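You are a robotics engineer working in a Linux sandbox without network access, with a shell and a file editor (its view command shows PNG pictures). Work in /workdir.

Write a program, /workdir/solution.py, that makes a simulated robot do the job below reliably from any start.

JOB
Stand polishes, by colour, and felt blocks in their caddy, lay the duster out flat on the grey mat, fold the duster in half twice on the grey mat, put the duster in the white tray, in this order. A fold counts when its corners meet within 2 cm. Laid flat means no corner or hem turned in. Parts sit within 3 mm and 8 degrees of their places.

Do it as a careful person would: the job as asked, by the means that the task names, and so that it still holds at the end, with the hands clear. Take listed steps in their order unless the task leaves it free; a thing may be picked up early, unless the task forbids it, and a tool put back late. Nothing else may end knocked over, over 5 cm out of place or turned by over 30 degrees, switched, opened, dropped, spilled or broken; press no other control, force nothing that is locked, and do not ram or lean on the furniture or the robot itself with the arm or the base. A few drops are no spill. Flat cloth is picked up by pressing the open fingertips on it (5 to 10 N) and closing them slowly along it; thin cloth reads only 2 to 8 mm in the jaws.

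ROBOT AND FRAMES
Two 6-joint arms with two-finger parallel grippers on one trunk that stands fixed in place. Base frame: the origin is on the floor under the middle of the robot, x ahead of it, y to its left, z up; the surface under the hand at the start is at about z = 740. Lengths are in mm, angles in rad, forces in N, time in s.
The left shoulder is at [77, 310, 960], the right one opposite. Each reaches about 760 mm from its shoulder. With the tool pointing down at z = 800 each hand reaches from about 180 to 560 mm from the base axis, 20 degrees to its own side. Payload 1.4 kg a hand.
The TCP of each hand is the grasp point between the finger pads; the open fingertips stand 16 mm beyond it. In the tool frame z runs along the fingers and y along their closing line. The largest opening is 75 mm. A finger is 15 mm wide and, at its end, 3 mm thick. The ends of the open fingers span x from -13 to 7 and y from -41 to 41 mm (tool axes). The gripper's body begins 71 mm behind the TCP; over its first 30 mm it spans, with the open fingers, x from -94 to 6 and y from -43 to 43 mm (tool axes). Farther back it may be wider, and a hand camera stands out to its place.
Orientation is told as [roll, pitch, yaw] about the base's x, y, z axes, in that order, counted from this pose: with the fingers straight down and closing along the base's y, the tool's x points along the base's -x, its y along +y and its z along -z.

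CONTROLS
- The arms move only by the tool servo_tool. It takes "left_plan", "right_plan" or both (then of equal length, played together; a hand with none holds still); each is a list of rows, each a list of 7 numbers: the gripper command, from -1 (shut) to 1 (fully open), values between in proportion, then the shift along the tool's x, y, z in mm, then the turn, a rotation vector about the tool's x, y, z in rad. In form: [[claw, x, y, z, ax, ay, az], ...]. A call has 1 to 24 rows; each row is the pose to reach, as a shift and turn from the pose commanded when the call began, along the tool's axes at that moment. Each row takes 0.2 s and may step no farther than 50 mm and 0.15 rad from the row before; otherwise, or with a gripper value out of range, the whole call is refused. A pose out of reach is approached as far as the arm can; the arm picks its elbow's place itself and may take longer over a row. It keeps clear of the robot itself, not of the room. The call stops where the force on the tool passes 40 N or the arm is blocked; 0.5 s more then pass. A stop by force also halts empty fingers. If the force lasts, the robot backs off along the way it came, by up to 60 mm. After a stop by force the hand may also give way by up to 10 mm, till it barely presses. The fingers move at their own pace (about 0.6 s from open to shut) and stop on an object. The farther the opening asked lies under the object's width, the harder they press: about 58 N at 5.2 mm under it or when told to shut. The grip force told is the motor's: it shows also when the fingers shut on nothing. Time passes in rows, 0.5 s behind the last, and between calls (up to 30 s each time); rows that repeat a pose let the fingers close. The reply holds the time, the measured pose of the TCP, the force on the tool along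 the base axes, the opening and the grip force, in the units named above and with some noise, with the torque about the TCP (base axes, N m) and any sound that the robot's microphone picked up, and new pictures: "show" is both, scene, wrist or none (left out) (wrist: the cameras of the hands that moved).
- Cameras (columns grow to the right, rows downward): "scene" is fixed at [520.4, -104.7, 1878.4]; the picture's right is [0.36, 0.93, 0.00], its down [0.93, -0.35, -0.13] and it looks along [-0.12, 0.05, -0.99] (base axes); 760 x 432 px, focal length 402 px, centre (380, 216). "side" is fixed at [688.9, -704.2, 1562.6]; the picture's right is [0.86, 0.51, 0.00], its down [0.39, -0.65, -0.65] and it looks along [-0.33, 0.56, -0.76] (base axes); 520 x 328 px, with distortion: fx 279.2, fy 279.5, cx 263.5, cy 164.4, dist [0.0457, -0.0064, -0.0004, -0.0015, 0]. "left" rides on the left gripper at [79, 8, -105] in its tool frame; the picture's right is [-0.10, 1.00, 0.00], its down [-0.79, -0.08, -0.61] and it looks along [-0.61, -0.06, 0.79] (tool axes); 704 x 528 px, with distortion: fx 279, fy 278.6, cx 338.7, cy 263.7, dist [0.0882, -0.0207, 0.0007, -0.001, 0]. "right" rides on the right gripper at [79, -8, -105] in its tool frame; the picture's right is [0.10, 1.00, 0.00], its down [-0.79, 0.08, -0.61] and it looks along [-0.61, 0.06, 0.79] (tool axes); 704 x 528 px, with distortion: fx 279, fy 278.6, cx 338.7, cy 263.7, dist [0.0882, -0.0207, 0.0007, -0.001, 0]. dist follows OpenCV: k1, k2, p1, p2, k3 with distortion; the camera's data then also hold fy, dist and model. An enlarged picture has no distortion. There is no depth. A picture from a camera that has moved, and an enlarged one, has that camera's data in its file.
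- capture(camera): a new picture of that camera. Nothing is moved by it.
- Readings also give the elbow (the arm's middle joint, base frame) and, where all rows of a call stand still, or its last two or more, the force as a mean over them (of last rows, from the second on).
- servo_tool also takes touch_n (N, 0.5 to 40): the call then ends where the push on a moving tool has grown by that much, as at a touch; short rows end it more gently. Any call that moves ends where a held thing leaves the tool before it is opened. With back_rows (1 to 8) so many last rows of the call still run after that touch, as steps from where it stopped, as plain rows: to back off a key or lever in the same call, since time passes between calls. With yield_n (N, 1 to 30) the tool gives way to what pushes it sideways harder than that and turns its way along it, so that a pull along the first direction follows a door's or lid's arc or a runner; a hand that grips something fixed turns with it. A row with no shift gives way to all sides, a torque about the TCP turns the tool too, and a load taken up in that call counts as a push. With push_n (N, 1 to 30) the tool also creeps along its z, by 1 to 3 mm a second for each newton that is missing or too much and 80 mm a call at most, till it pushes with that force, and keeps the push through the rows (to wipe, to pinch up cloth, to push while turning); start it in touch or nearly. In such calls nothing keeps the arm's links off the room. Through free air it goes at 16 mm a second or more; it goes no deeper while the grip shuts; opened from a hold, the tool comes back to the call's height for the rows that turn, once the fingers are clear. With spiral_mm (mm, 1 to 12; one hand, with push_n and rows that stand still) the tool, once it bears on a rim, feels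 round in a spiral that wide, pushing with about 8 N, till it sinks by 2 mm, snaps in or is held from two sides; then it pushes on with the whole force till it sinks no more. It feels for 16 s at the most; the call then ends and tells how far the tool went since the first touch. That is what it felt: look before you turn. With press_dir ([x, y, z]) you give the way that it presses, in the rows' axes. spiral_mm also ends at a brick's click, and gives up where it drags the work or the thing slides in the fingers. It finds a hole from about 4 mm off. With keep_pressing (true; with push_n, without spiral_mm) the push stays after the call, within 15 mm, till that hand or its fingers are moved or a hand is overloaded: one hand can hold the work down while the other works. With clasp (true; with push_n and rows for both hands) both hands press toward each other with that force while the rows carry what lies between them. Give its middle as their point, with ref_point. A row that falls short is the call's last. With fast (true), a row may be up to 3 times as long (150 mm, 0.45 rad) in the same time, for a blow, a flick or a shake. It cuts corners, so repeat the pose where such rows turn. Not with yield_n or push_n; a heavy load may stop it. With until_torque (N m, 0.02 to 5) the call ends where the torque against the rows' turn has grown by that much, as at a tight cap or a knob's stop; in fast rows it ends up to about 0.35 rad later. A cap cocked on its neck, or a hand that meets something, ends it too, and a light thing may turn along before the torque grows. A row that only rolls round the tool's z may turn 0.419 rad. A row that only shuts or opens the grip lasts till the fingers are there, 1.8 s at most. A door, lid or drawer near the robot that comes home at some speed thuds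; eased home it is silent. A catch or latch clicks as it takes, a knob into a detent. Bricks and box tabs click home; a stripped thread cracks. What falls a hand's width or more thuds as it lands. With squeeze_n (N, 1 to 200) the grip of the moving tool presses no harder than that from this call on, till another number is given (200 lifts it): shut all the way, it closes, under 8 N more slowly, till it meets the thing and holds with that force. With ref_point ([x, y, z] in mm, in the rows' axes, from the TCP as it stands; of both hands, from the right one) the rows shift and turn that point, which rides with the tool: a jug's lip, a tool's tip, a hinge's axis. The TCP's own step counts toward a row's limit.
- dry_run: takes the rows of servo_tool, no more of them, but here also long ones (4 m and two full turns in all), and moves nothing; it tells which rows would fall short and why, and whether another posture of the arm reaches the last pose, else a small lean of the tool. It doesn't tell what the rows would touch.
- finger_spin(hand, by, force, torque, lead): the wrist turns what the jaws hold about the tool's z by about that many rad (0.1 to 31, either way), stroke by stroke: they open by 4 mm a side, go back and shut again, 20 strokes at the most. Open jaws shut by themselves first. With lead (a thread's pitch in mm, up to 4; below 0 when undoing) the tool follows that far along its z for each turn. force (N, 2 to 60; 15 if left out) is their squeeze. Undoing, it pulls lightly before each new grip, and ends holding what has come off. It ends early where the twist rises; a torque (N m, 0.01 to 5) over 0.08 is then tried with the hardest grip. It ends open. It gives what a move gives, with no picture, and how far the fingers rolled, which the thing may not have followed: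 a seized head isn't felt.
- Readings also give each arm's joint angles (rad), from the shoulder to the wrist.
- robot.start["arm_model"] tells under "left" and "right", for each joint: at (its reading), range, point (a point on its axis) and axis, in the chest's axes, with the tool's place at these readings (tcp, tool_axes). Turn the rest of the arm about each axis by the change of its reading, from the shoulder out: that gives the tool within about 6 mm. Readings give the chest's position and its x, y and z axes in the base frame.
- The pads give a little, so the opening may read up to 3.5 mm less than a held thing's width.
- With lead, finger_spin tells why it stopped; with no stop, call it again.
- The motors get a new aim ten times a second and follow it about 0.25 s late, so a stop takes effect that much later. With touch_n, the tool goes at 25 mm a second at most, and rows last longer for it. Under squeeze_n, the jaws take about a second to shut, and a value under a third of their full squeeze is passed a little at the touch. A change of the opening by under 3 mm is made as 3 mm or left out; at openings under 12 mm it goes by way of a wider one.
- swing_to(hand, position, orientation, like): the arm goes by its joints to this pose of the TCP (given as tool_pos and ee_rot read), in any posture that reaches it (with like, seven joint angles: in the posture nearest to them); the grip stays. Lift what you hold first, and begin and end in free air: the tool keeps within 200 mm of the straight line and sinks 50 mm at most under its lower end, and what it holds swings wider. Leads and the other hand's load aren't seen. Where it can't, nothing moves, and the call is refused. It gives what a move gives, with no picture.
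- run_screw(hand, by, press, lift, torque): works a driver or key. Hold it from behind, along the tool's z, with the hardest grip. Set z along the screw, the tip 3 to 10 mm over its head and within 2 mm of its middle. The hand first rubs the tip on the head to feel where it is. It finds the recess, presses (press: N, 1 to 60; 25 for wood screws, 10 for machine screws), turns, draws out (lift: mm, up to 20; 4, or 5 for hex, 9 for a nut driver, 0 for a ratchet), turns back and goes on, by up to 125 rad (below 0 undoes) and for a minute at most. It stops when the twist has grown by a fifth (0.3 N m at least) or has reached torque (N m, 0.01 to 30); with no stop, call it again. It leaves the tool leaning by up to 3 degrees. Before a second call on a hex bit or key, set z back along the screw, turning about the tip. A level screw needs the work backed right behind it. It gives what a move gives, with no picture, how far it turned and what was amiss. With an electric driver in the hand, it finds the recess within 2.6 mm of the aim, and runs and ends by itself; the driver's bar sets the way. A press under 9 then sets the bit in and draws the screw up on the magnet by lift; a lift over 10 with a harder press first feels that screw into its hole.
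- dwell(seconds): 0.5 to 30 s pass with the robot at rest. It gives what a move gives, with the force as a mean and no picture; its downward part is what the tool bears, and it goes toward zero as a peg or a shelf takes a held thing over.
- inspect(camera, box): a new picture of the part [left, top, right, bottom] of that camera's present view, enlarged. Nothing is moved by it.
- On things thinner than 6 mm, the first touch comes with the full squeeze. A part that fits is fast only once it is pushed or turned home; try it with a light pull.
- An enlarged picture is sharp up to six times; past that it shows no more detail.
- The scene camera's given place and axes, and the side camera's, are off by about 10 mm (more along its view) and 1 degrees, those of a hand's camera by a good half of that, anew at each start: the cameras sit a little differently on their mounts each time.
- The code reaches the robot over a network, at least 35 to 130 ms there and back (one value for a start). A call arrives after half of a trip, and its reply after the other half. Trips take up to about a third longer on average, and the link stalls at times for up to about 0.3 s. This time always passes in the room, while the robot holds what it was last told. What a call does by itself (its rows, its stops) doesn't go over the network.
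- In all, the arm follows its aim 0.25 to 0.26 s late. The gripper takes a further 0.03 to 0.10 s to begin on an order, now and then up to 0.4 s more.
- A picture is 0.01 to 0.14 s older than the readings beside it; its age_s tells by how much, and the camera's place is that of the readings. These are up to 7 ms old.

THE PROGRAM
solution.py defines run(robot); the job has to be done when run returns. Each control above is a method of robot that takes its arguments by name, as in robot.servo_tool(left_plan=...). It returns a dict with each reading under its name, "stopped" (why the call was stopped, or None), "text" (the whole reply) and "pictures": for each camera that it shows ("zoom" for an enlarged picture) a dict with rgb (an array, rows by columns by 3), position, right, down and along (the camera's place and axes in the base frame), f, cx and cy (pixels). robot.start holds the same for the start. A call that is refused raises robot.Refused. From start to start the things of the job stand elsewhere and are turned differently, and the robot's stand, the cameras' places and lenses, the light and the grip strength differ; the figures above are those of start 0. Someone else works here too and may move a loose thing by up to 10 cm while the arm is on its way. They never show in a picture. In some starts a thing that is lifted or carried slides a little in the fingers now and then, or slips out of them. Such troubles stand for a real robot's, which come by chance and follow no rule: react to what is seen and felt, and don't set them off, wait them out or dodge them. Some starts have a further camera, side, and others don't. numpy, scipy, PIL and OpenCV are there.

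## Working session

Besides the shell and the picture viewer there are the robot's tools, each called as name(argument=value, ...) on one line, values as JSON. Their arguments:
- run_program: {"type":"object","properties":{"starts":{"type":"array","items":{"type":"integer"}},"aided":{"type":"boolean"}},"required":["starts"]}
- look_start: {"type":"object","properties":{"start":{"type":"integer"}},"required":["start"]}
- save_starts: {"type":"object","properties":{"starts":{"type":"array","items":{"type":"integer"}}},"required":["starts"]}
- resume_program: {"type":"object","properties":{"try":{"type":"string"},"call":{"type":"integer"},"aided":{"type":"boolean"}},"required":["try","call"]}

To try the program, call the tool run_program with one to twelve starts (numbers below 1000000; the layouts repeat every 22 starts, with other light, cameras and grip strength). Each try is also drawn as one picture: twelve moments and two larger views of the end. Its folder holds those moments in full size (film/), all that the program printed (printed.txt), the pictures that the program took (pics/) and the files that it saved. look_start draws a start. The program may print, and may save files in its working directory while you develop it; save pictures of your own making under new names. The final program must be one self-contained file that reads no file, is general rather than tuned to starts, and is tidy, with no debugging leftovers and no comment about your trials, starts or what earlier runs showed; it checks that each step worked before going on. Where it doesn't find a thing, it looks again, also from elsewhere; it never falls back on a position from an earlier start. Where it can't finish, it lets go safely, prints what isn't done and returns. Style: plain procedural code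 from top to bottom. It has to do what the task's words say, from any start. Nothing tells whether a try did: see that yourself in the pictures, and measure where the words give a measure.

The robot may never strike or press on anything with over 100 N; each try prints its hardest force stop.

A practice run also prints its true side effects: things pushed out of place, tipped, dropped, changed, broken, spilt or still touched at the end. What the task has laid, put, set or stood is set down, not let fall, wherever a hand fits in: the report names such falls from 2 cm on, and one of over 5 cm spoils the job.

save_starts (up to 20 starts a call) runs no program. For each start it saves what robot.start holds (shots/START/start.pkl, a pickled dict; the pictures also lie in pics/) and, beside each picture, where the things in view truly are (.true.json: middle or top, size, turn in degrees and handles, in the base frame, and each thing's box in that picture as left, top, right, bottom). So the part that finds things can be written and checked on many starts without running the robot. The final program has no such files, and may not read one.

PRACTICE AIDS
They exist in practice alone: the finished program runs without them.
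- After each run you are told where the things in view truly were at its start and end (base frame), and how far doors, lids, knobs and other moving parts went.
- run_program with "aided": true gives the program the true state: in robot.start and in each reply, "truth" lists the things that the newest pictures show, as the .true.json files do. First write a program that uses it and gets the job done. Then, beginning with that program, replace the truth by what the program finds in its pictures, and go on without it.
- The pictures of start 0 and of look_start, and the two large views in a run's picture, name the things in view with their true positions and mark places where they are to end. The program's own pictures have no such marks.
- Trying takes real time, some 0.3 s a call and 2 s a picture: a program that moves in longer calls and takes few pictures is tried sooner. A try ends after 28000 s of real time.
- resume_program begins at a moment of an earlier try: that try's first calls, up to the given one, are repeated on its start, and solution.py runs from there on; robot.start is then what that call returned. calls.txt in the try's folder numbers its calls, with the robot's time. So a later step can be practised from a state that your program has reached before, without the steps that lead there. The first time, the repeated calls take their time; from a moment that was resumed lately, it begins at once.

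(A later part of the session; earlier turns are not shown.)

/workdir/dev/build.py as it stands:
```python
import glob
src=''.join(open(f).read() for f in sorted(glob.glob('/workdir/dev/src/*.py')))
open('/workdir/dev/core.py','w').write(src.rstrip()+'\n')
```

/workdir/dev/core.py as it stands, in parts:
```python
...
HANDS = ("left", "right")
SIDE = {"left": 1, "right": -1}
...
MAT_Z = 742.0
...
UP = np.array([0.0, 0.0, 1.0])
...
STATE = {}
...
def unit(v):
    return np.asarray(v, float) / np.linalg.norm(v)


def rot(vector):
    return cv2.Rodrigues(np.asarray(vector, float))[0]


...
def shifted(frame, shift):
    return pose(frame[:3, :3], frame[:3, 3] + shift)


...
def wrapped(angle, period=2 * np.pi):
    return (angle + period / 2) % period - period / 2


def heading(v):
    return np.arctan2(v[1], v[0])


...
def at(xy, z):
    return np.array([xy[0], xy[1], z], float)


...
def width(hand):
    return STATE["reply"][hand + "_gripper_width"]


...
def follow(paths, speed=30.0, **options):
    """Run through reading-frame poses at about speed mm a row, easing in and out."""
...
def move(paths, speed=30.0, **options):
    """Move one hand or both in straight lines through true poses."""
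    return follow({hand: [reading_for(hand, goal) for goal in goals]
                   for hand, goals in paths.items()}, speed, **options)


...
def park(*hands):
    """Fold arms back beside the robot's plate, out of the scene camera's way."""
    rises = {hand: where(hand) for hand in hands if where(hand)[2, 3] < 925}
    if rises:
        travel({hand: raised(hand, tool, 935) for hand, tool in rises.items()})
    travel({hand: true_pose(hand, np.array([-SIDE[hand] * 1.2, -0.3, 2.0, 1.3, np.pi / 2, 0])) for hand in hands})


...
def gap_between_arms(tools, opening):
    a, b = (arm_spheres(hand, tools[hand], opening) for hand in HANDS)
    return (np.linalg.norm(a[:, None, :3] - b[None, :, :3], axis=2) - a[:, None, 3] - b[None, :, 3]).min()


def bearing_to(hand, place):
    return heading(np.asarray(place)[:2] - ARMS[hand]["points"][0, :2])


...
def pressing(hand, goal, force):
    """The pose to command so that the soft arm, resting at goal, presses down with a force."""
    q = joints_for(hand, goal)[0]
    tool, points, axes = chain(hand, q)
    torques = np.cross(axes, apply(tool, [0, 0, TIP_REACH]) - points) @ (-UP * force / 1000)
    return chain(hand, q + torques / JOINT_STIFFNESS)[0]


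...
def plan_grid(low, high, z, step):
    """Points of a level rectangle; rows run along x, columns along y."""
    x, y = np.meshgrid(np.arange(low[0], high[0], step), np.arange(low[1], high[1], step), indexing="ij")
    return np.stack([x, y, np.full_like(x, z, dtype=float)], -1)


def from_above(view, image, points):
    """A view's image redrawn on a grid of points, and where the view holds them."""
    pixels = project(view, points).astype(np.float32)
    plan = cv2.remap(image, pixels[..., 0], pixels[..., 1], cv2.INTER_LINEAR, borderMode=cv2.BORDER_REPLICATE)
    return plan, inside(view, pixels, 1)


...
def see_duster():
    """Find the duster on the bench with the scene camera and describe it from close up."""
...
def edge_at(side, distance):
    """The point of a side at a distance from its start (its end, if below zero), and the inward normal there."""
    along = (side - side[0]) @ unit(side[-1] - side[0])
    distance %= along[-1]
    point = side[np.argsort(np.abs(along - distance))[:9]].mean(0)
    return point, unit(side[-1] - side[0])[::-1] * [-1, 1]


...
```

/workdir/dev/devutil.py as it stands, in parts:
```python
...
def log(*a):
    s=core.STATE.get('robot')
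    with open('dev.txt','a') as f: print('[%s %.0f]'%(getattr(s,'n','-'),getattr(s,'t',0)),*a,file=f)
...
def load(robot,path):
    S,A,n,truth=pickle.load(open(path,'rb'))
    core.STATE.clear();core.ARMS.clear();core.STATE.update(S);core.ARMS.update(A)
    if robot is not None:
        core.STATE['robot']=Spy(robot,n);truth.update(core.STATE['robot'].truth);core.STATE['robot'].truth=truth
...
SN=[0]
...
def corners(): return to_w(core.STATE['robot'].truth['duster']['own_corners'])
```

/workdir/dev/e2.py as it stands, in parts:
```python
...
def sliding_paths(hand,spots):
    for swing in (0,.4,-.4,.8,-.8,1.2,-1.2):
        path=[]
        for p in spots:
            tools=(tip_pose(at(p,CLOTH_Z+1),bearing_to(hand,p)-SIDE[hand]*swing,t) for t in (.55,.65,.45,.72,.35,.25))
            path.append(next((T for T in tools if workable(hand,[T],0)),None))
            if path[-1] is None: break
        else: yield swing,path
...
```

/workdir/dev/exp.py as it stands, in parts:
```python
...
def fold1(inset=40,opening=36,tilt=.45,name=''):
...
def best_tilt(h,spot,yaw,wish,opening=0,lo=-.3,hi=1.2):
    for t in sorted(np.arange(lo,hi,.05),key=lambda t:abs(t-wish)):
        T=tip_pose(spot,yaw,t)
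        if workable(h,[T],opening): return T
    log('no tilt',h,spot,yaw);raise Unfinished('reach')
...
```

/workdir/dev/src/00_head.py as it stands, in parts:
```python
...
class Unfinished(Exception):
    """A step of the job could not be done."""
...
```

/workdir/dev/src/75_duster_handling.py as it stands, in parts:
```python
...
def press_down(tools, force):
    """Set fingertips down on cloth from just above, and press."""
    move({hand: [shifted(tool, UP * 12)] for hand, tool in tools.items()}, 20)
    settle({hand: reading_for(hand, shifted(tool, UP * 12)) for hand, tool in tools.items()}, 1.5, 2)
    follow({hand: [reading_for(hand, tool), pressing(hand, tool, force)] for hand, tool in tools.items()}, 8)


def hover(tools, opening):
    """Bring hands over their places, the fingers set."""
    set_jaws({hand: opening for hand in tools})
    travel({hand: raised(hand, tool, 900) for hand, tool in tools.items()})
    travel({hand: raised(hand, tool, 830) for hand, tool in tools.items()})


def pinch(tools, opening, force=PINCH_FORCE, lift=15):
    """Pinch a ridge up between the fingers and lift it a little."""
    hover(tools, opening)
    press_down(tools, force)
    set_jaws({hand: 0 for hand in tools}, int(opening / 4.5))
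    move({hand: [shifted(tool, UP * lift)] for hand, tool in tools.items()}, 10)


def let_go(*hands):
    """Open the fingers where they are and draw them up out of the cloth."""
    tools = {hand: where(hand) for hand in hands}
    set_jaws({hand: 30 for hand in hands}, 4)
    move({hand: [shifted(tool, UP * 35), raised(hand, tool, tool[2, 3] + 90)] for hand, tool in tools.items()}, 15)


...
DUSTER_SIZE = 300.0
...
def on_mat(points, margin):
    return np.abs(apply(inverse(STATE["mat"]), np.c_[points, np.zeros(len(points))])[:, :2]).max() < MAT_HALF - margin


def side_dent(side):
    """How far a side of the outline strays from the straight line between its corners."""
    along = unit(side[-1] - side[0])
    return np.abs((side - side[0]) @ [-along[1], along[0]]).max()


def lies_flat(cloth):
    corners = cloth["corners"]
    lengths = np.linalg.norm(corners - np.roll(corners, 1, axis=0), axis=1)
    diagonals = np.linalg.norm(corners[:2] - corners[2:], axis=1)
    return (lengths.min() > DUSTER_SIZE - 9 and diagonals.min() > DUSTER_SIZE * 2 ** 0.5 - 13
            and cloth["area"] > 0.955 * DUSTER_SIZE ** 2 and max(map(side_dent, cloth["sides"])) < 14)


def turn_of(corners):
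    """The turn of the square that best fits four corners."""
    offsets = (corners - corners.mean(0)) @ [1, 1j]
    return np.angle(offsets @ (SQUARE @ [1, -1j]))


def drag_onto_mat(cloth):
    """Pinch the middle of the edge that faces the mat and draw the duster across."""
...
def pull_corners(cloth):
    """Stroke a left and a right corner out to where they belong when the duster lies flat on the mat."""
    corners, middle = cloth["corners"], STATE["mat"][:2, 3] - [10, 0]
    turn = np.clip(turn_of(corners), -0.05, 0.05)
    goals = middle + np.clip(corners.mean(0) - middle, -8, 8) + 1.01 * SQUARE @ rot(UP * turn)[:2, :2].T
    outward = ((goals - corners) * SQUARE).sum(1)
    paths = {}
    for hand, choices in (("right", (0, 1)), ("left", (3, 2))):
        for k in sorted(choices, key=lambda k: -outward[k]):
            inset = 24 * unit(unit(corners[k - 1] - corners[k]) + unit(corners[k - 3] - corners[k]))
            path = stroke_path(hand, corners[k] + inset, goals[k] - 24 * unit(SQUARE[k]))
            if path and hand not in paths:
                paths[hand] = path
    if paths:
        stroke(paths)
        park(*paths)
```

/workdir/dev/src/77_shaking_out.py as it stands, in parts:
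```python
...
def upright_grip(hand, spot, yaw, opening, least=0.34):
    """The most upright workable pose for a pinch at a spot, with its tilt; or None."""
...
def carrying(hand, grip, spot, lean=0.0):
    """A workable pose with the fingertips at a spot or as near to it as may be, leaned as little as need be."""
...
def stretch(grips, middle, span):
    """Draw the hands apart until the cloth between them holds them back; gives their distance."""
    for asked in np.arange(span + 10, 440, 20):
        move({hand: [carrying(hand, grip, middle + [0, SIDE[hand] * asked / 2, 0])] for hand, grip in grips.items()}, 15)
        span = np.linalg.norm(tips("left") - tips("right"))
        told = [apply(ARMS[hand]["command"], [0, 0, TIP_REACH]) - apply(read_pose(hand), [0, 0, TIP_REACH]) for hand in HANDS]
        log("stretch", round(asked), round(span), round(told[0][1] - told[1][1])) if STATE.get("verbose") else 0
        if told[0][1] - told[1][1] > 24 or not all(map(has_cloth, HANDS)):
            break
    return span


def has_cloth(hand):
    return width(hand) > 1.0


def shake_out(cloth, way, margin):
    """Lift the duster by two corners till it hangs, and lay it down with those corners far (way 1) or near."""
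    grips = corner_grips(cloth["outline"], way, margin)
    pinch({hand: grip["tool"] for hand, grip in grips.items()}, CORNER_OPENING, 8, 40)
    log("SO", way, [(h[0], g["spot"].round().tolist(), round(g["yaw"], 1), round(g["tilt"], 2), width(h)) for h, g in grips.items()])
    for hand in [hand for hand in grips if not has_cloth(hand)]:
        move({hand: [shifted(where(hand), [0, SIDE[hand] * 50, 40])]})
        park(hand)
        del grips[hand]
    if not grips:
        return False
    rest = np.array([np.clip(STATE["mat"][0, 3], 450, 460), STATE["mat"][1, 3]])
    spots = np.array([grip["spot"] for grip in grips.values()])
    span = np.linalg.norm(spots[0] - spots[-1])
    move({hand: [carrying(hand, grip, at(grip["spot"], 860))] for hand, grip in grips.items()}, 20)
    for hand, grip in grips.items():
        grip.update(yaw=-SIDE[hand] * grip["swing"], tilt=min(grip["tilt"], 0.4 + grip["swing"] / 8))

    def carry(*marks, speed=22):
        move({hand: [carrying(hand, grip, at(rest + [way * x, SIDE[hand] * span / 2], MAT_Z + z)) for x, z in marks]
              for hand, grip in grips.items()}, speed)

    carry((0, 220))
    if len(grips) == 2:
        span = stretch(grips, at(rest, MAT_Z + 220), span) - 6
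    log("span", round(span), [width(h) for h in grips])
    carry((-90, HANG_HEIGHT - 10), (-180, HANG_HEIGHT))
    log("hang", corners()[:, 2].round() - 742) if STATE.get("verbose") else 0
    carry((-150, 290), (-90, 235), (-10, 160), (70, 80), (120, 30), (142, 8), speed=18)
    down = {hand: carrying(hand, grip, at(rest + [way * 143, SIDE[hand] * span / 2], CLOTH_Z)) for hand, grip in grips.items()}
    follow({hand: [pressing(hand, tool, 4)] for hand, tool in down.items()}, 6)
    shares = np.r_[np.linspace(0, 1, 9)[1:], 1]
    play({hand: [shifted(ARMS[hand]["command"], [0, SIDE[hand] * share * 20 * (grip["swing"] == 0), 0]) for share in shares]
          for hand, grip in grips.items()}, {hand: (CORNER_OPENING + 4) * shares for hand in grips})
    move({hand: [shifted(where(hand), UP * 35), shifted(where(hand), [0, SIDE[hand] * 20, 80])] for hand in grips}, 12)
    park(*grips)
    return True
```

View /workdir/out/a.png

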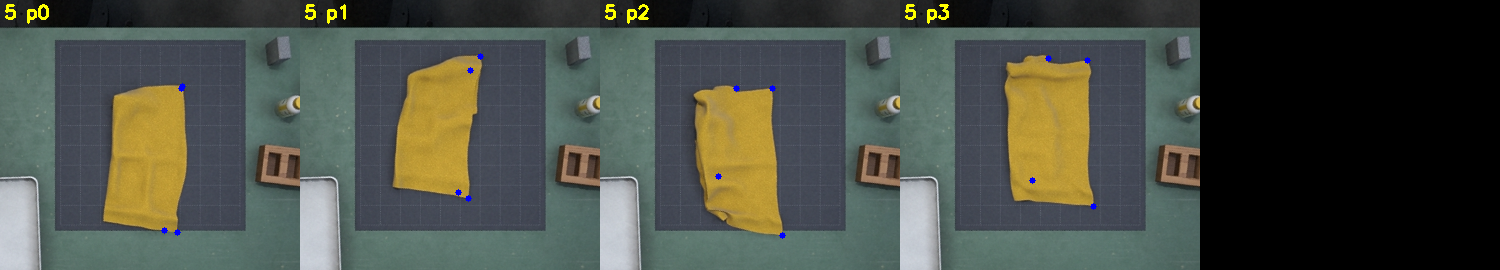

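```bash
cd /workdir/dev; python3 - <<'P'
s=open('src/77_shaking_out.py').read()
s=s.replace('''        log("stretch", round(asked), round(span), round(told[0][1] - told[1][1])) if STATE.get("verbose") else 0
''','').replace('''    log("hang", corners()[:, 2].round() - 742) if STATE.get("verbose") else 0
''','').replace('''[(h[0], g["spot"].round().tolist(), round(g["yaw"], 1), round(g["tilt"], 2), width(h)) for h, g in grips.items()]''','''[(h[0], int(np.degrees(g["yaw"])), width(h)) for h, g in grips.items()]''')
s=s.replace("told[0][1] - told[1][1] > 24","told[0][1] - told[1][1] > 20")
s=s.replace('''    rest = np.array([np.clip(STATE["mat"][0, 3], 450, 460), STATE["mat"][1, 3]])
''','''    rest = resting_place()
''').replace('''    log("span"''','''    rest[1] = np.clip(0, rest[1] - (240 - span) / 2, rest[1]) if span < 240 else rest[1]
    log("span"''')
s+='''

def resting_place():
    """Where on the mat the flat duster's middle is best within reach."""
    return np.array([np.clip(STATE["mat"][0, 3], 445, 460), STATE["mat"][1, 3]])


def peel(cloth, opening_way):
    """Open a duster that lies doubled: take the upper leaf at the middle of its free edge and turn it over."""
    sides = sorted(cloth["sides"], key=lambda side: -np.linalg.norm(side[-1] - side[0]))[:2]
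    edges = [edge_at(side, np.linalg.norm(side[-1] - side[0]) / 2) for side in sides]
    edge, inward = max(edges, key=lambda found: found[1] @ opening_way)
    yaws = [heading(inward), heading(-inward)]
    for yaw, hand in sorted(itertools.product(yaws, HANDS), key=lambda o: abs(wrapped(o[0] - bearing_to(o[1], edge)))):
        grip = upright_grip(hand, edge + inward * (32 if yaw == yaws[0] else 42), yaw, 34, 0.6)
        if grip:
            break
    else:
        return
    pinch({hand: grip["tool"]}, 34, 6)
    log("peel", hand, int(np.degrees(yaw)), width(hand))
    if has_cloth(hand):
        marks = ((30, 70), (110, 115), (190, 90), (240, 35), (250, 15))
        move({hand: [carrying(hand, grip, at(grip["spot"] + inward * far, MAT_Z + high)) for far, high in marks]}, 18)
    let_go(hand)
    park(hand)


def lies_doubled(cloth):
    narrow, long = sorted(cv2.minAreaRect(cloth["outline"].astype(np.float32))[1])
    return narrow < 200 and long > 240 and cloth["area"] > 0.38 * DUSTER_SIZE ** 2


def flaw_of(cloth, way):
    """How far the far (way 1) or near edge is from being straight, whole and square-cornered."""
    k = 1 if way > 0 else 3
    side, blunt = cloth["sides"][k], bluntness(cloth)
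    return abs(np.linalg.norm(side[-1] - side[0]) - DUSTER_SIZE) + side_dent(side) + blunt[k] + blunt[k - 3]


def lay_out(way=0, opening_way=(1, 0.5)):
    """Bring the duster from whatever state it is in to lie flat and square on the mat."""
    last, tried = None, []
    for attempt in range(14):
        cloth = see_duster()
        if cloth is None:
            raise Unfinished("the duster is not to be seen")
        share, aside = cloth["area"] / DUSTER_SIZE ** 2, abs(cloth["middle"][1] - STATE["mat"][1, 3])
        log_cloth(cloth, last)
        if lies_flat(cloth) and on_mat(cloth["outline"], 6) and abs(turn_of(cloth["corners"])) < 0.1:
            return cloth
        if aside > 110 and tried.count("drag") < 3:
            last = "drag"
            drag_onto_mat(cloth)
        elif share > 0.8 and max(bluntness(cloth)) < 14 and tried[-2:] != ["pull", "pull"]:
            last = "pull"
            pull_corners(cloth)
        elif lies_doubled(cloth) and "peel" not in tried[-2:]:
            last = "peel"
            peel(cloth, np.array(opening_way) * (-1) ** tried.count("peel"))
        else:
            way = way if way and share < 0.8 else min((1, -1), key=lambda way: flaw_of(cloth, way))
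            last = "shake"
            way = -way if shake_out(cloth, way, 12 if tried[-1:] == ["missed"] else 6) else way
        tried.append(last)
    raise Unfinished("the duster will not lie flat")
'''
open('src/77_shaking_out.py','w').write(s)
s=open('src/75_duster_handling.py').read()
s=s.replace('''def lies_flat(cloth):''','''def bluntness(cloth):
    """How far each corner falls short of the point where its two edges would meet."""
    shortfalls = []
    for k in range(4):
        lines = []
        for side in (cloth["sides"][k], cloth["sides"][k - 1][::-1]):
            reach = np.linalg.norm(side - side[0], axis=1)
            piece = side[(reach > 35) & (reach < 90)]
            if len(piece) < 5:
                return [DUSTER_SIZE] * 4
            lines.append((piece.mean(0), np.linalg.svd(piece - piece.mean(0), full_matrices=False)[2][0]))
        (a, along_a), (b, along_b) = lines
        meeting = a + along_a * np.linalg.lstsq(np.c_[along_a, -along_b], b - a, rcond=None)[0][0]
        shortfalls.append(np.linalg.norm(cloth["outline"] - meeting, axis=1).min())
    return shortfalls


def lies_flat(cloth):''').replace('''max(map(side_dent, cloth["sides"])) < 14)''','''max(map(side_dent, cloth["sides"])) < 14
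            and max(bluntness(cloth)) < 9)''').replace('''STATE["mat"][:2, 3] - [10, 0]''','''STATE["mat"][:2, 3] + [np.clip(440 - STATE["mat"][0, 3], -20, 10), 0]''')
open('src/75_duster_handling.py','w').write(s)
P
python3 build.py; cat >> e5.py <<'P'
def log_cloth(d,last):
    c=d['corners'];log('L',last,'A %.2f'%(d['area']/9e4),I(np.linalg.norm(c-np.roll(c,-1,0),axis=1)),I(bluntness(d)),STATE['robot'].truth['duster']['lies_open'])
    if last and last!='drag':
        m=STATE['mat'][:2,3];v=d['view'];im,ok=from_above(v,v['rgb'],plan_grid(m-[260,260],m+[260,260],743,2));im=(im*ok[...,None])[...,::-1].copy()
        for p in corners(): cv2.circle(im,tuple(np.round((p[:2]-m+260)[::-1]/2).astype(int).tolist()),4,(255,0,0),-1)
        SN[0]+=1;cv2.imwrite('s%02d_%s.png'%(SN[0],last),im)
core.log_cloth=log_cloth
def turn5(force=5,along=120,across=50):
    d=see_duster();m=STATE['mat'][:2,3];c=d['corners'];sg=1 if STATE['open']=='left' else -1
    u=unit(c[2]+c[3]-c[0]-c[1]);n=np.array([u[1],-u[0]]);total=sg*np.pi/2+np.pi/2-heading(u)
    goal=np.array([m[0]-15,np.clip(-10,m[1]-95,m[1]+95)]);P={}
    for h in HANDS:
        r=SIDE[h]*(u*along+sg*n*across)
        P[h]=list(sliding_paths(h,[d['middle']+(goal-d['middle'])*[min(1,s*2.5),s**3]+rot(UP*total*s)[:2,:2]@r for s in np.linspace(0,1,9)]))
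    opts=[(min(min(gap_between_arms({'left':a[k],'right':b[k]},0) for k in (6,8)),70)-12*(abs(sa)+abs(sb)),sa,sb,a,b) for sa,a in P['left'] for sb,b in P['right']]
    if not opts: return P
    sc,sa,sb,a,b=max(opts,key=lambda o:o[0]);P={'left':a,'right':b}
    if force is None: return round(sc),sa,sb
    hover({h:P[h][0] for h in HANDS},0);press_down({h:P[h][0] for h in HANDS},force)
    follow({h:[pressing(h,T,force) for T in P[h][1:]] for h in HANDS},10)
    move({h:[P[h][-1],shifted(P[h][-1],UP*30)] for h in HANDS},8);park(*HANDS);STATE['open']='right'
P
cat > t12.py <<'P'
from e5 import *
import e5,glob
for f in sorted(glob.glob('/workdir/runs/066_*/fold1.pkl')):
    load(None,f);m=STATE['mat'][:2,3];c=m+[-25,0]+np.array([[-75,-150],[75,-150],[75,150],[-75,150.]])
    e5.see_duster=lambda:dict(corners=c,middle=c.mean(0))
    out=[]
    for o in HANDS: STATE['open']=o;r=turn5(None);out.append(r if isinstance(r,tuple) else [len(r[h]) for h in HANDS])
    g=np.array([m[0]-15,np.clip(-10,m[1]-95,m[1]+95)])
    print(m,out,[round(float(np.arccos(-best_tilt(h,at(g+[0,SIDE[h]*68],743),-SIDE[h]*np.pi/2,t,40,-.6,.8)[2,2])),2) for h,t in (('right',.3),('left',.72))])
P
OMP_NUM_THREADS=1 python3 t12.py; rm -f dev.txt
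```

```text
[472. -34.] [(70, 0, 0), (70, 0, 0)] [0.3, 0.7]
[420.  22.] [(70, 0, 0), (70, 0, 0)] [0.3, 0.7]
[428.   6.] [(70, 0, 0), (70, 0, 0)] [0.3, 0.7]
[456. 178.] [(70, 0, 0), (70, 0, 0)] [0.3, 0.7]
[436. 138.] [(70, 0, 0), (70, 0, 0)] [0.3, 0.7]
[428. 170.] [(70, 0, 0), (70, 0, 0)] [0.3, 0.7]
[428.  94.] [(70, 0, 0), (70, 0, 0)] [0.3, 0.7]
```

```bash
cd /workdir/dev; wc -l src/*.py *.py; cat src/00_head.py src/10_geometry.py src/20_arm.py src/30_motion.py
```

```text
    41 src/00_head.py
    81 src/10_geometry.py
   129 src/20_arm.py
   120 src/30_motion.py
    67 src/33_clearance.py
    22 src/35_touch.py
   146 src/40_camera.py
   153 src/50_calibration.py
   178 src/58_parts_models.py
   170 src/60_parts_survey.py
   153 src/62_parts_planning.py
   192 src/64_parts_handling.py
    71 src/70_duster_vision.py
   151 src/75_duster_handling.py
   197 src/77_shaking_out.py
    68 src/80_folding.py
    17 an.py
     3 build.py
    38 calfit.py
  1937 core.py
    51 devutil.py
   150 e2.py
    91 e3.py
   178 e4.py
   151 e5.py
   347 exp.py
    12 fr.py
    51 kin.py
    13 lay.py
    76 matfit.py
    11 mont.py
    51 p1.py
     3 push.py
    13 pv.py
     4 snaps.py
     8 t1.py
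     8 t10_.py
     6 t11_.py
     9 t12.py
    33 t2_.py
    23 t3_.py
    11 t4_.py
    13 t5_.py
    24 t6_.py
     4 t7_.py
     7 t8_.py
     5 t9_.py
    22 t_.py
  5309 total
"""Stand the polishes and felt blocks in their caddy, lay the duster out on the
mat, fold it twice and put it in the tray.

All places are kept in a frame tied to the grey mat. The scene camera and both
arms are first calibrated against the mat's edges and grid; every later step is
aimed from fresh pictures and checked in pictures afterwards.
"""
import itertools
import re

import cv2
import numpy as np
from scipy.ndimage import gaussian_filter, map_coordinates, minimum_filter1d
from scipy.optimize import least_squares
from scipy.signal import fftconvolve
from scipy.spatial.transform import Rotation

HANDS = ("left", "right")
SIDE = {"left": 1, "right": -1}
BENCH_Z = 740.0
MAT_Z = 742.0
MAT_HALF = 190.0
GRID_PITCH = 40.0
FULL_OPENING = 75.0
TIP_REACH = 16.0
UP = np.array([0.0, 0.0, 1.0])
SMALL_STEP = np.array([12.0, 12.0, 12.0, 0.05, 0.05, 0.05])

STATE = {}
ARMS = {}


class Unfinished(Exception):
    """A step of the job could not be done."""


# Outlines of the hand in its tool frame, with a margin; a finger's y counts from its pad.
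FINGER_HULL = [(x, y, z) for z, xs, ys in ((19, (-8, 8), (-3, 6)), (-72, (-42, 12), (-3, 32))) for x in xs for y in ys]
PALM_HULL = list(itertools.product((-60, 10), (-62, 62), (-66, -100)))


# ---------------------------------------------------------------- geometry

def unit(v):
    return np.asarray(v, float) / np.linalg.norm(v)


def rot(vector):
    return cv2.Rodrigues(np.asarray(vector, float))[0]


def rot_vector(matrix):
    return Rotation.from_matrix(matrix).as_rotvec()


def pose(matrix=np.eye(3), place=(0, 0, 0)):
    out = np.eye(4)
    out[:3, :3], out[:3, 3] = matrix, place
    return out


def inverse(frame):
    return pose(frame[:3, :3].T, -frame[:3, :3].T @ frame[:3, 3])


def apply(frame, points):
    return np.asarray(points, float) @ frame[:3, :3].T + frame[:3, 3]


def shifted(frame, shift):
    return pose(frame[:3, :3], frame[:3, 3] + shift)


def nudged(frame, step):
    """The frame shifted by step[:3] and turned about its origin by step[3:]."""
    return pose(rot(step[3:]) @ frame[:3, :3], frame[:3, 3] + step[:3])


def gap(start, end):
    """The step that nudges one frame into another."""
    return np.r_[end[:3, 3] - start[:3, 3], rot_vector(end[:3, :3] @ start[:3, :3].T)]


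def blend(start, end, share):
    return nudged(start, gap(start, end) * share)


def wrapped(angle, period=2 * np.pi):
    return (angle + period / 2) % period - period / 2


def heading(v):
    return np.arctan2(v[1], v[0])


def direction(angle):
    return np.array([np.cos(angle), np.sin(angle)])


def at(xy, z):
    return np.array([xy[0], xy[1], z], float)


def flat_pose(xy, z, yaw):
    return pose(rot(UP * yaw), at(xy, z))


def tool_pose(place, yaw=0.0, tilt=0.0, roll=0.0):
    """Fingers down, closing across the heading yaw, their tips swung ahead by tilt."""
    turn = rot(UP * yaw) @ rot([0, -tilt, 0]) @ rot([roll, 0, 0])
    return pose(turn @ np.diag([-1.0, 1.0, -1.0]), place)


def yaw_of(tool):
    return heading(tool[:3, 1]) - np.pi / 2


def squared_up(matrix):
    u, _, v = np.linalg.svd(matrix)
    return u @ v


# ---------------------------------------------------------------- arm model

JOINTS = [0, 1, 3, 4, 5, 6]
# Where the last two joints cross, in the tool frame.
WRIST = np.array([-44.0, 0.0, -166.0])
# Expected size of each error of an arm: joint zeros, sag under the arm's own
# weight, place and lean of its foot, and place and turn of the tool on it.
ERROR_SCALE = np.r_[[0.04] * 6, 0.001, 0.004, 0.006, [20.0] * 3, [0.012] * 3, [3.0] * 3, [0.012] * 3]


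def set_up_arm(hand):
    start = STATE["reply"]
    model = start["arm_model"][hand]
    chest = pose(squared_up(np.array(start["chest axes"]).T), start["chest position"])
    arm = ARMS[hand] = {
        "zero": np.array(model["at"])[JOINTS],
        "range": np.array(model["range"])[JOINTS],
        "points": apply(chest, np.array(model["point"])[JOINTS]),
        "axes": np.array([chest[:3, :3] @ unit(model["axis"][j]) for j in JOINTS]),
        "tool": chest @ pose(squared_up(np.array(model["tool_axes"]).T), model["tcp"]),
        "errors": np.zeros(len(ERROR_SCALE)),
        "sightings": [],
        "opening": FULL_OPENING,
    }
    arm["command"] = read_pose(hand)
    arm["told_mount"] = inverse(arm["command"]) @ camera_pose(start["pictures"][hand])
    arm["mount"] = arm["told_mount"]


def chain(hand, q):
    """Tool pose, joint points and joint axes of the ideal arm."""
    arm = ARMS[hand]
    turn, shift = np.eye(3), np.zeros(3)
    points, axes = np.empty((6, 3)), np.empty((6, 3))
    for j, angle in enumerate(q - arm["zero"]):
        points[j], axes[j] = turn @ arm["points"][j] + shift, turn @ arm["axes"][j]
        turn = turn @ rot(arm["axes"][j] * angle)
        shift = points[j] - turn @ arm["points"][j]
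    return pose(turn, shift) @ arm["tool"], points, axes


def weight_torques(hand, q):
    """Rough torques (N m) of the arm's own weight on its three pitch joints."""
    tool, points, axes = chain(hand, q)
    middles = np.array([points[1:3].mean(0), points[2:4].mean(0), apply(tool, [-45, 0, -135])])
    moments = [np.cross(middles[j - 1:] - points[j], -UP * 0.00981) @ axes[j] for j in (1, 2, 3)]
    return np.array([m @ np.array([1.4, 1.0, 1.5])[j:] for j, m in enumerate(moments)])


def true_pose(hand, q, errors=None, torques=None):
    """Where the tool really is when the joints read q."""
    e = ARMS[hand]["errors"] if errors is None else errors
    torques = weight_torques(hand, q) if torques is None else torques
    tool = chain(hand, q + e[:6] + np.r_[0, e[6:9] * torques, 0, 0])[0]
    foot = pose(place=ARMS[hand]["points"][0])
    return nudged(foot, e[9:15]) @ inverse(foot) @ tool @ pose(rot(e[18:21]), e[15:18])


def ideal_joints(hand, goal, q):
    """Joint angles of the ideal arm for a pose, and whether they reach it."""
    low, high = ARMS[hand]["range"].T
    last = np.inf
    for _ in range(30):
        tool, points, axes = chain(hand, q)
        miss = gap(tool, goal) * [1, 1, 1, 200, 200, 200]
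        size = np.linalg.norm(miss)
        if size < 0.05 or abs(last - size) < 0.002 * size:
            break
        last = size
        jacobian = np.vstack([np.cross(axes, tool[:3, 3] - points).T, 200 * axes.T])
        step = np.linalg.solve(jacobian.T @ jacobian + 16 * np.eye(6), jacobian.T @ miss)
        q = np.clip(q + step * min(1, 0.5 / np.abs(step).max()), low, high)
    return q, size < 0.3


def first_guess(hand, goal):
    arm = ARMS[hand]
    bearing = heading(apply(goal, WRIST) - arm["points"][0])
    home = heading(arm["points"][3] - arm["points"][0])
    swivel = arm["zero"][0] + (bearing - home) * arm["axes"][0, 2]
    twist = np.clip(wrapped(yaw_of(goal) - bearing) * arm["axes"][5, 2], -1.9, 1.9)
    return np.array([swivel, 0.7, 1.6, 0.7, np.pi / 2, twist])


def joints_for(hand, goal, q=None):
    """Joint readings that truly put the tool at goal, and whether it is in reach."""
    q, reached = ideal_joints(hand, goal, first_guess(hand, goal) if q is None else q)
    for _ in range(3):
        aim = chain(hand, q)[0] @ inverse(true_pose(hand, q)) @ goal
        q, reached = ideal_joints(hand, aim, q)
    return q, reached


def joint_margin(hand, q):
    """Distance (rad) to the nearest joint stop or to the stretched elbow."""
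    low, high = ARMS[hand]["range"].T
    return min((q - low).min(), (high - q).min(), q[2] - 0.42)


def in_reach(hand, tool, margin=0.04):
    wrist = apply(tool, WRIST) - ARMS[hand]["points"][0]
    radial = at(unit(wrist[:2]), 0)
    last_link = unit(radial * (tool[:3, 2] @ radial) + UP * tool[2, 2])
    if np.linalg.norm(wrist - 74 * last_link - 20 * radial - 41 * UP) > 540:
        return False
    q, reached = joints_for(hand, tool)
    return reached and joint_margin(hand, q) > margin


def read_joints(hand):
    reply = STATE["reply"]
    q = np.array(reply[hand + "_joint angles"])[JOINTS]
    tool = chain(hand, q)[0]
    place = 0.3 * tool[:3, 3] + 0.7 * np.array(reply[hand + "_tool_pos"])
    return ideal_joints(hand, pose(tool[:3, :3], place), q)[0]


def read_pose(hand):
    return chain(hand, read_joints(hand))[0]


def where(hand):
    return true_pose(hand, read_joints(hand))


def width(hand):
    return STATE["reply"][hand + "_gripper_width"]


# ---------------------------------------------------------------- motion

def play(aims, openings=None, **options):
    """Send rows of reading-frame poses, 24 to a call; tell why they stopped, if so.

    A stop only because a held thing shifted or left is passed over: what the
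    fingers hold is judged from their opening and from pictures.
    """
    count, first = len(next(iter(aims.values()))), 0
    while first < count:
        if not within_a_row(aims, first):
            follow({hand: [frames[first]] for hand, frames in aims.items()}, 20)
            if not within_a_row(aims, first):
                return "the arm does not get there"
        plans, last = {}, min(first + 24, count) - 1
        for hand, frames in aims.items():
            arm = ARMS[hand]
            jaws = openings[hand] if openings else [arm["opening"]] * count
            steps = [inverse(arm["command"]) @ frame for frame in frames[first:last + 1]]
            plans[hand + "_plan"] = [
                [float(np.clip(2 * jaw / FULL_OPENING - 1, -1, 1)), *step[:3, 3].round(3).tolist(),
                 *rot_vector(step[:3, :3]).round(5).tolist()] for jaw, step in zip(jaws[first:], steps)]
        reply = STATE["reply"] = STATE["robot"].servo_tool(**plans, **options)
        stop = reply["stopped"]
        row = re.search(r"row (\d+)", stop or "")
        last = min(last, first + int(row.group(1)) - 1) if row else last
        for hand, frames in aims.items():
            fell_short = re.search(hand + r" hand out of reach.*row %d\b" % (last - first + 1), reply["text"])
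            astray = np.linalg.norm(gap(read_pose(hand), frames[last]) * [1, 1, 1, 120, 120, 120]) > 60
            ARMS[hand]["command"] = read_pose(hand) if stop or fell_short or astray else frames[last]
            if openings:
                ARMS[hand]["opening"] = openings[hand][last]
        if stop and "left the tool" not in stop:
            return stop
        first = last + 1
    return None


def within_a_row(aims, row):
    return all(rows_between(ARMS[hand]["command"], frames[row], 47) <= 1 for hand, frames in aims.items())


def rows_between(start, end, speed):
    step = gap(start, end)
    return max(np.linalg.norm(step[:3]) / speed, np.linalg.norm(step[3:]) / (0.045 + speed * 0.002))


def follow(paths, speed=30.0, **options):
    """Run through reading-frame poses at about speed mm a row, easing in and out."""
    paths = {hand: [ARMS[hand]["command"], *frames] for hand, frames in paths.items()}
    legs = np.max([[rows_between(a, b, speed) for a, b in zip(frames, frames[1:])]
                   for frames in paths.values()], axis=0) + 1e-6
    marks = np.r_[0, np.cumsum(legs)]
    rows = int(np.ceil(marks[-1] + 1.4))
    pace = np.minimum(1, np.minimum(np.arange(rows) + 1, rows - np.arange(rows)) / 2.5)
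    places = np.interp(np.cumsum(pace) / pace.sum() * marks[-1], marks, np.arange(len(marks)))
    spots = [(min(int(p), len(legs) - 1), p - min(int(p), len(legs) - 1)) for p in places]
    return play({hand: [blend(frames[i], frames[i + 1], share) for i, share in spots]
                 for hand, frames in paths.items()}, **options)


def reading_for(hand, goal):
    """The pose to command so that the tool truly comes to goal."""
    q = joints_for(hand, goal)[0]
    return chain(hand, q)[0] @ inverse(true_pose(hand, q)) @ goal


def move(paths, speed=30.0, **options):
    """Move one hand or both in straight lines through true poses."""
    return follow({hand: [reading_for(hand, goal) for goal in goals]
                   for hand, goals in paths.items()}, speed, **options)


def travel(goals, speed=40.0):
    """Move through free air by the joints, never lower than the lower end."""
    paths = {}
    for hand, goal in goals.items():
        start, end = read_joints(hand), joints_for(hand, goal)[0]
        frames = [chain(hand, start + (end - start) * share)[0] for share in np.linspace(0, 1, 9)]
        floor = min(frames[0][2, 3], frames[-1][2, 3])
        paths[hand] = [shifted(frame, UP * max(0, floor - frame[2, 3])) for frame in frames[1:]]
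    return follow(paths, speed)


def settle(aims, within=0.8, tries=5):
    """Work against the joints' friction until the readings meet the aims."""
    for _ in range(tries):
        misses = {hand: gap(read_pose(hand), aim) for hand, aim in aims.items()}
        misses = {hand: miss for hand, miss in misses.items()
                  if np.linalg.norm(miss * [1, 1, 0.6, 60, 60, 60]) > within}
        if not misses or play({hand: [nudged(ARMS[hand]["command"], np.clip(miss, -SMALL_STEP, SMALL_STEP))]
                               for hand, miss in misses.items()}):
            return


def set_jaws(openings, rows=1, **options):
    """Bring the fingers to these openings over so many rows, the tools at rest."""
    ramps = {hand: [*np.linspace(ARMS[hand]["opening"], opening, rows + 1)[1:], opening]
             for hand, opening in openings.items()}
    return play({hand: [ARMS[hand]["command"]] * (rows + 1) for hand in openings}, ramps, **options)


def park(*hands):
    """Fold arms back beside the robot's plate, out of the scene camera's way."""
    rises = {hand: where(hand) for hand in hands if where(hand)[2, 3] < 925}
    if rises:
        travel({hand: raised(hand, tool, 935) for hand, tool in rises.items()})
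    travel({hand: true_pose(hand, np.array([-SIDE[hand] * 1.2, -0.3, 2.0, 1.3, np.pi / 2, 0])) for hand in hands})


def raised(hand, tool, height):
    """The pose straight above, drawn toward the shoulder as far as reach demands."""
    inward = at(unit(ARMS[hand]["points"][0, :2] - tool[:2, 3]), 0)
    for back in range(0, 200, 15):
        goal = shifted(tool, UP * (height - tool[2, 3]) + inward * back)
        if in_reach(hand, goal, 0.02):
            break
    return goal
```

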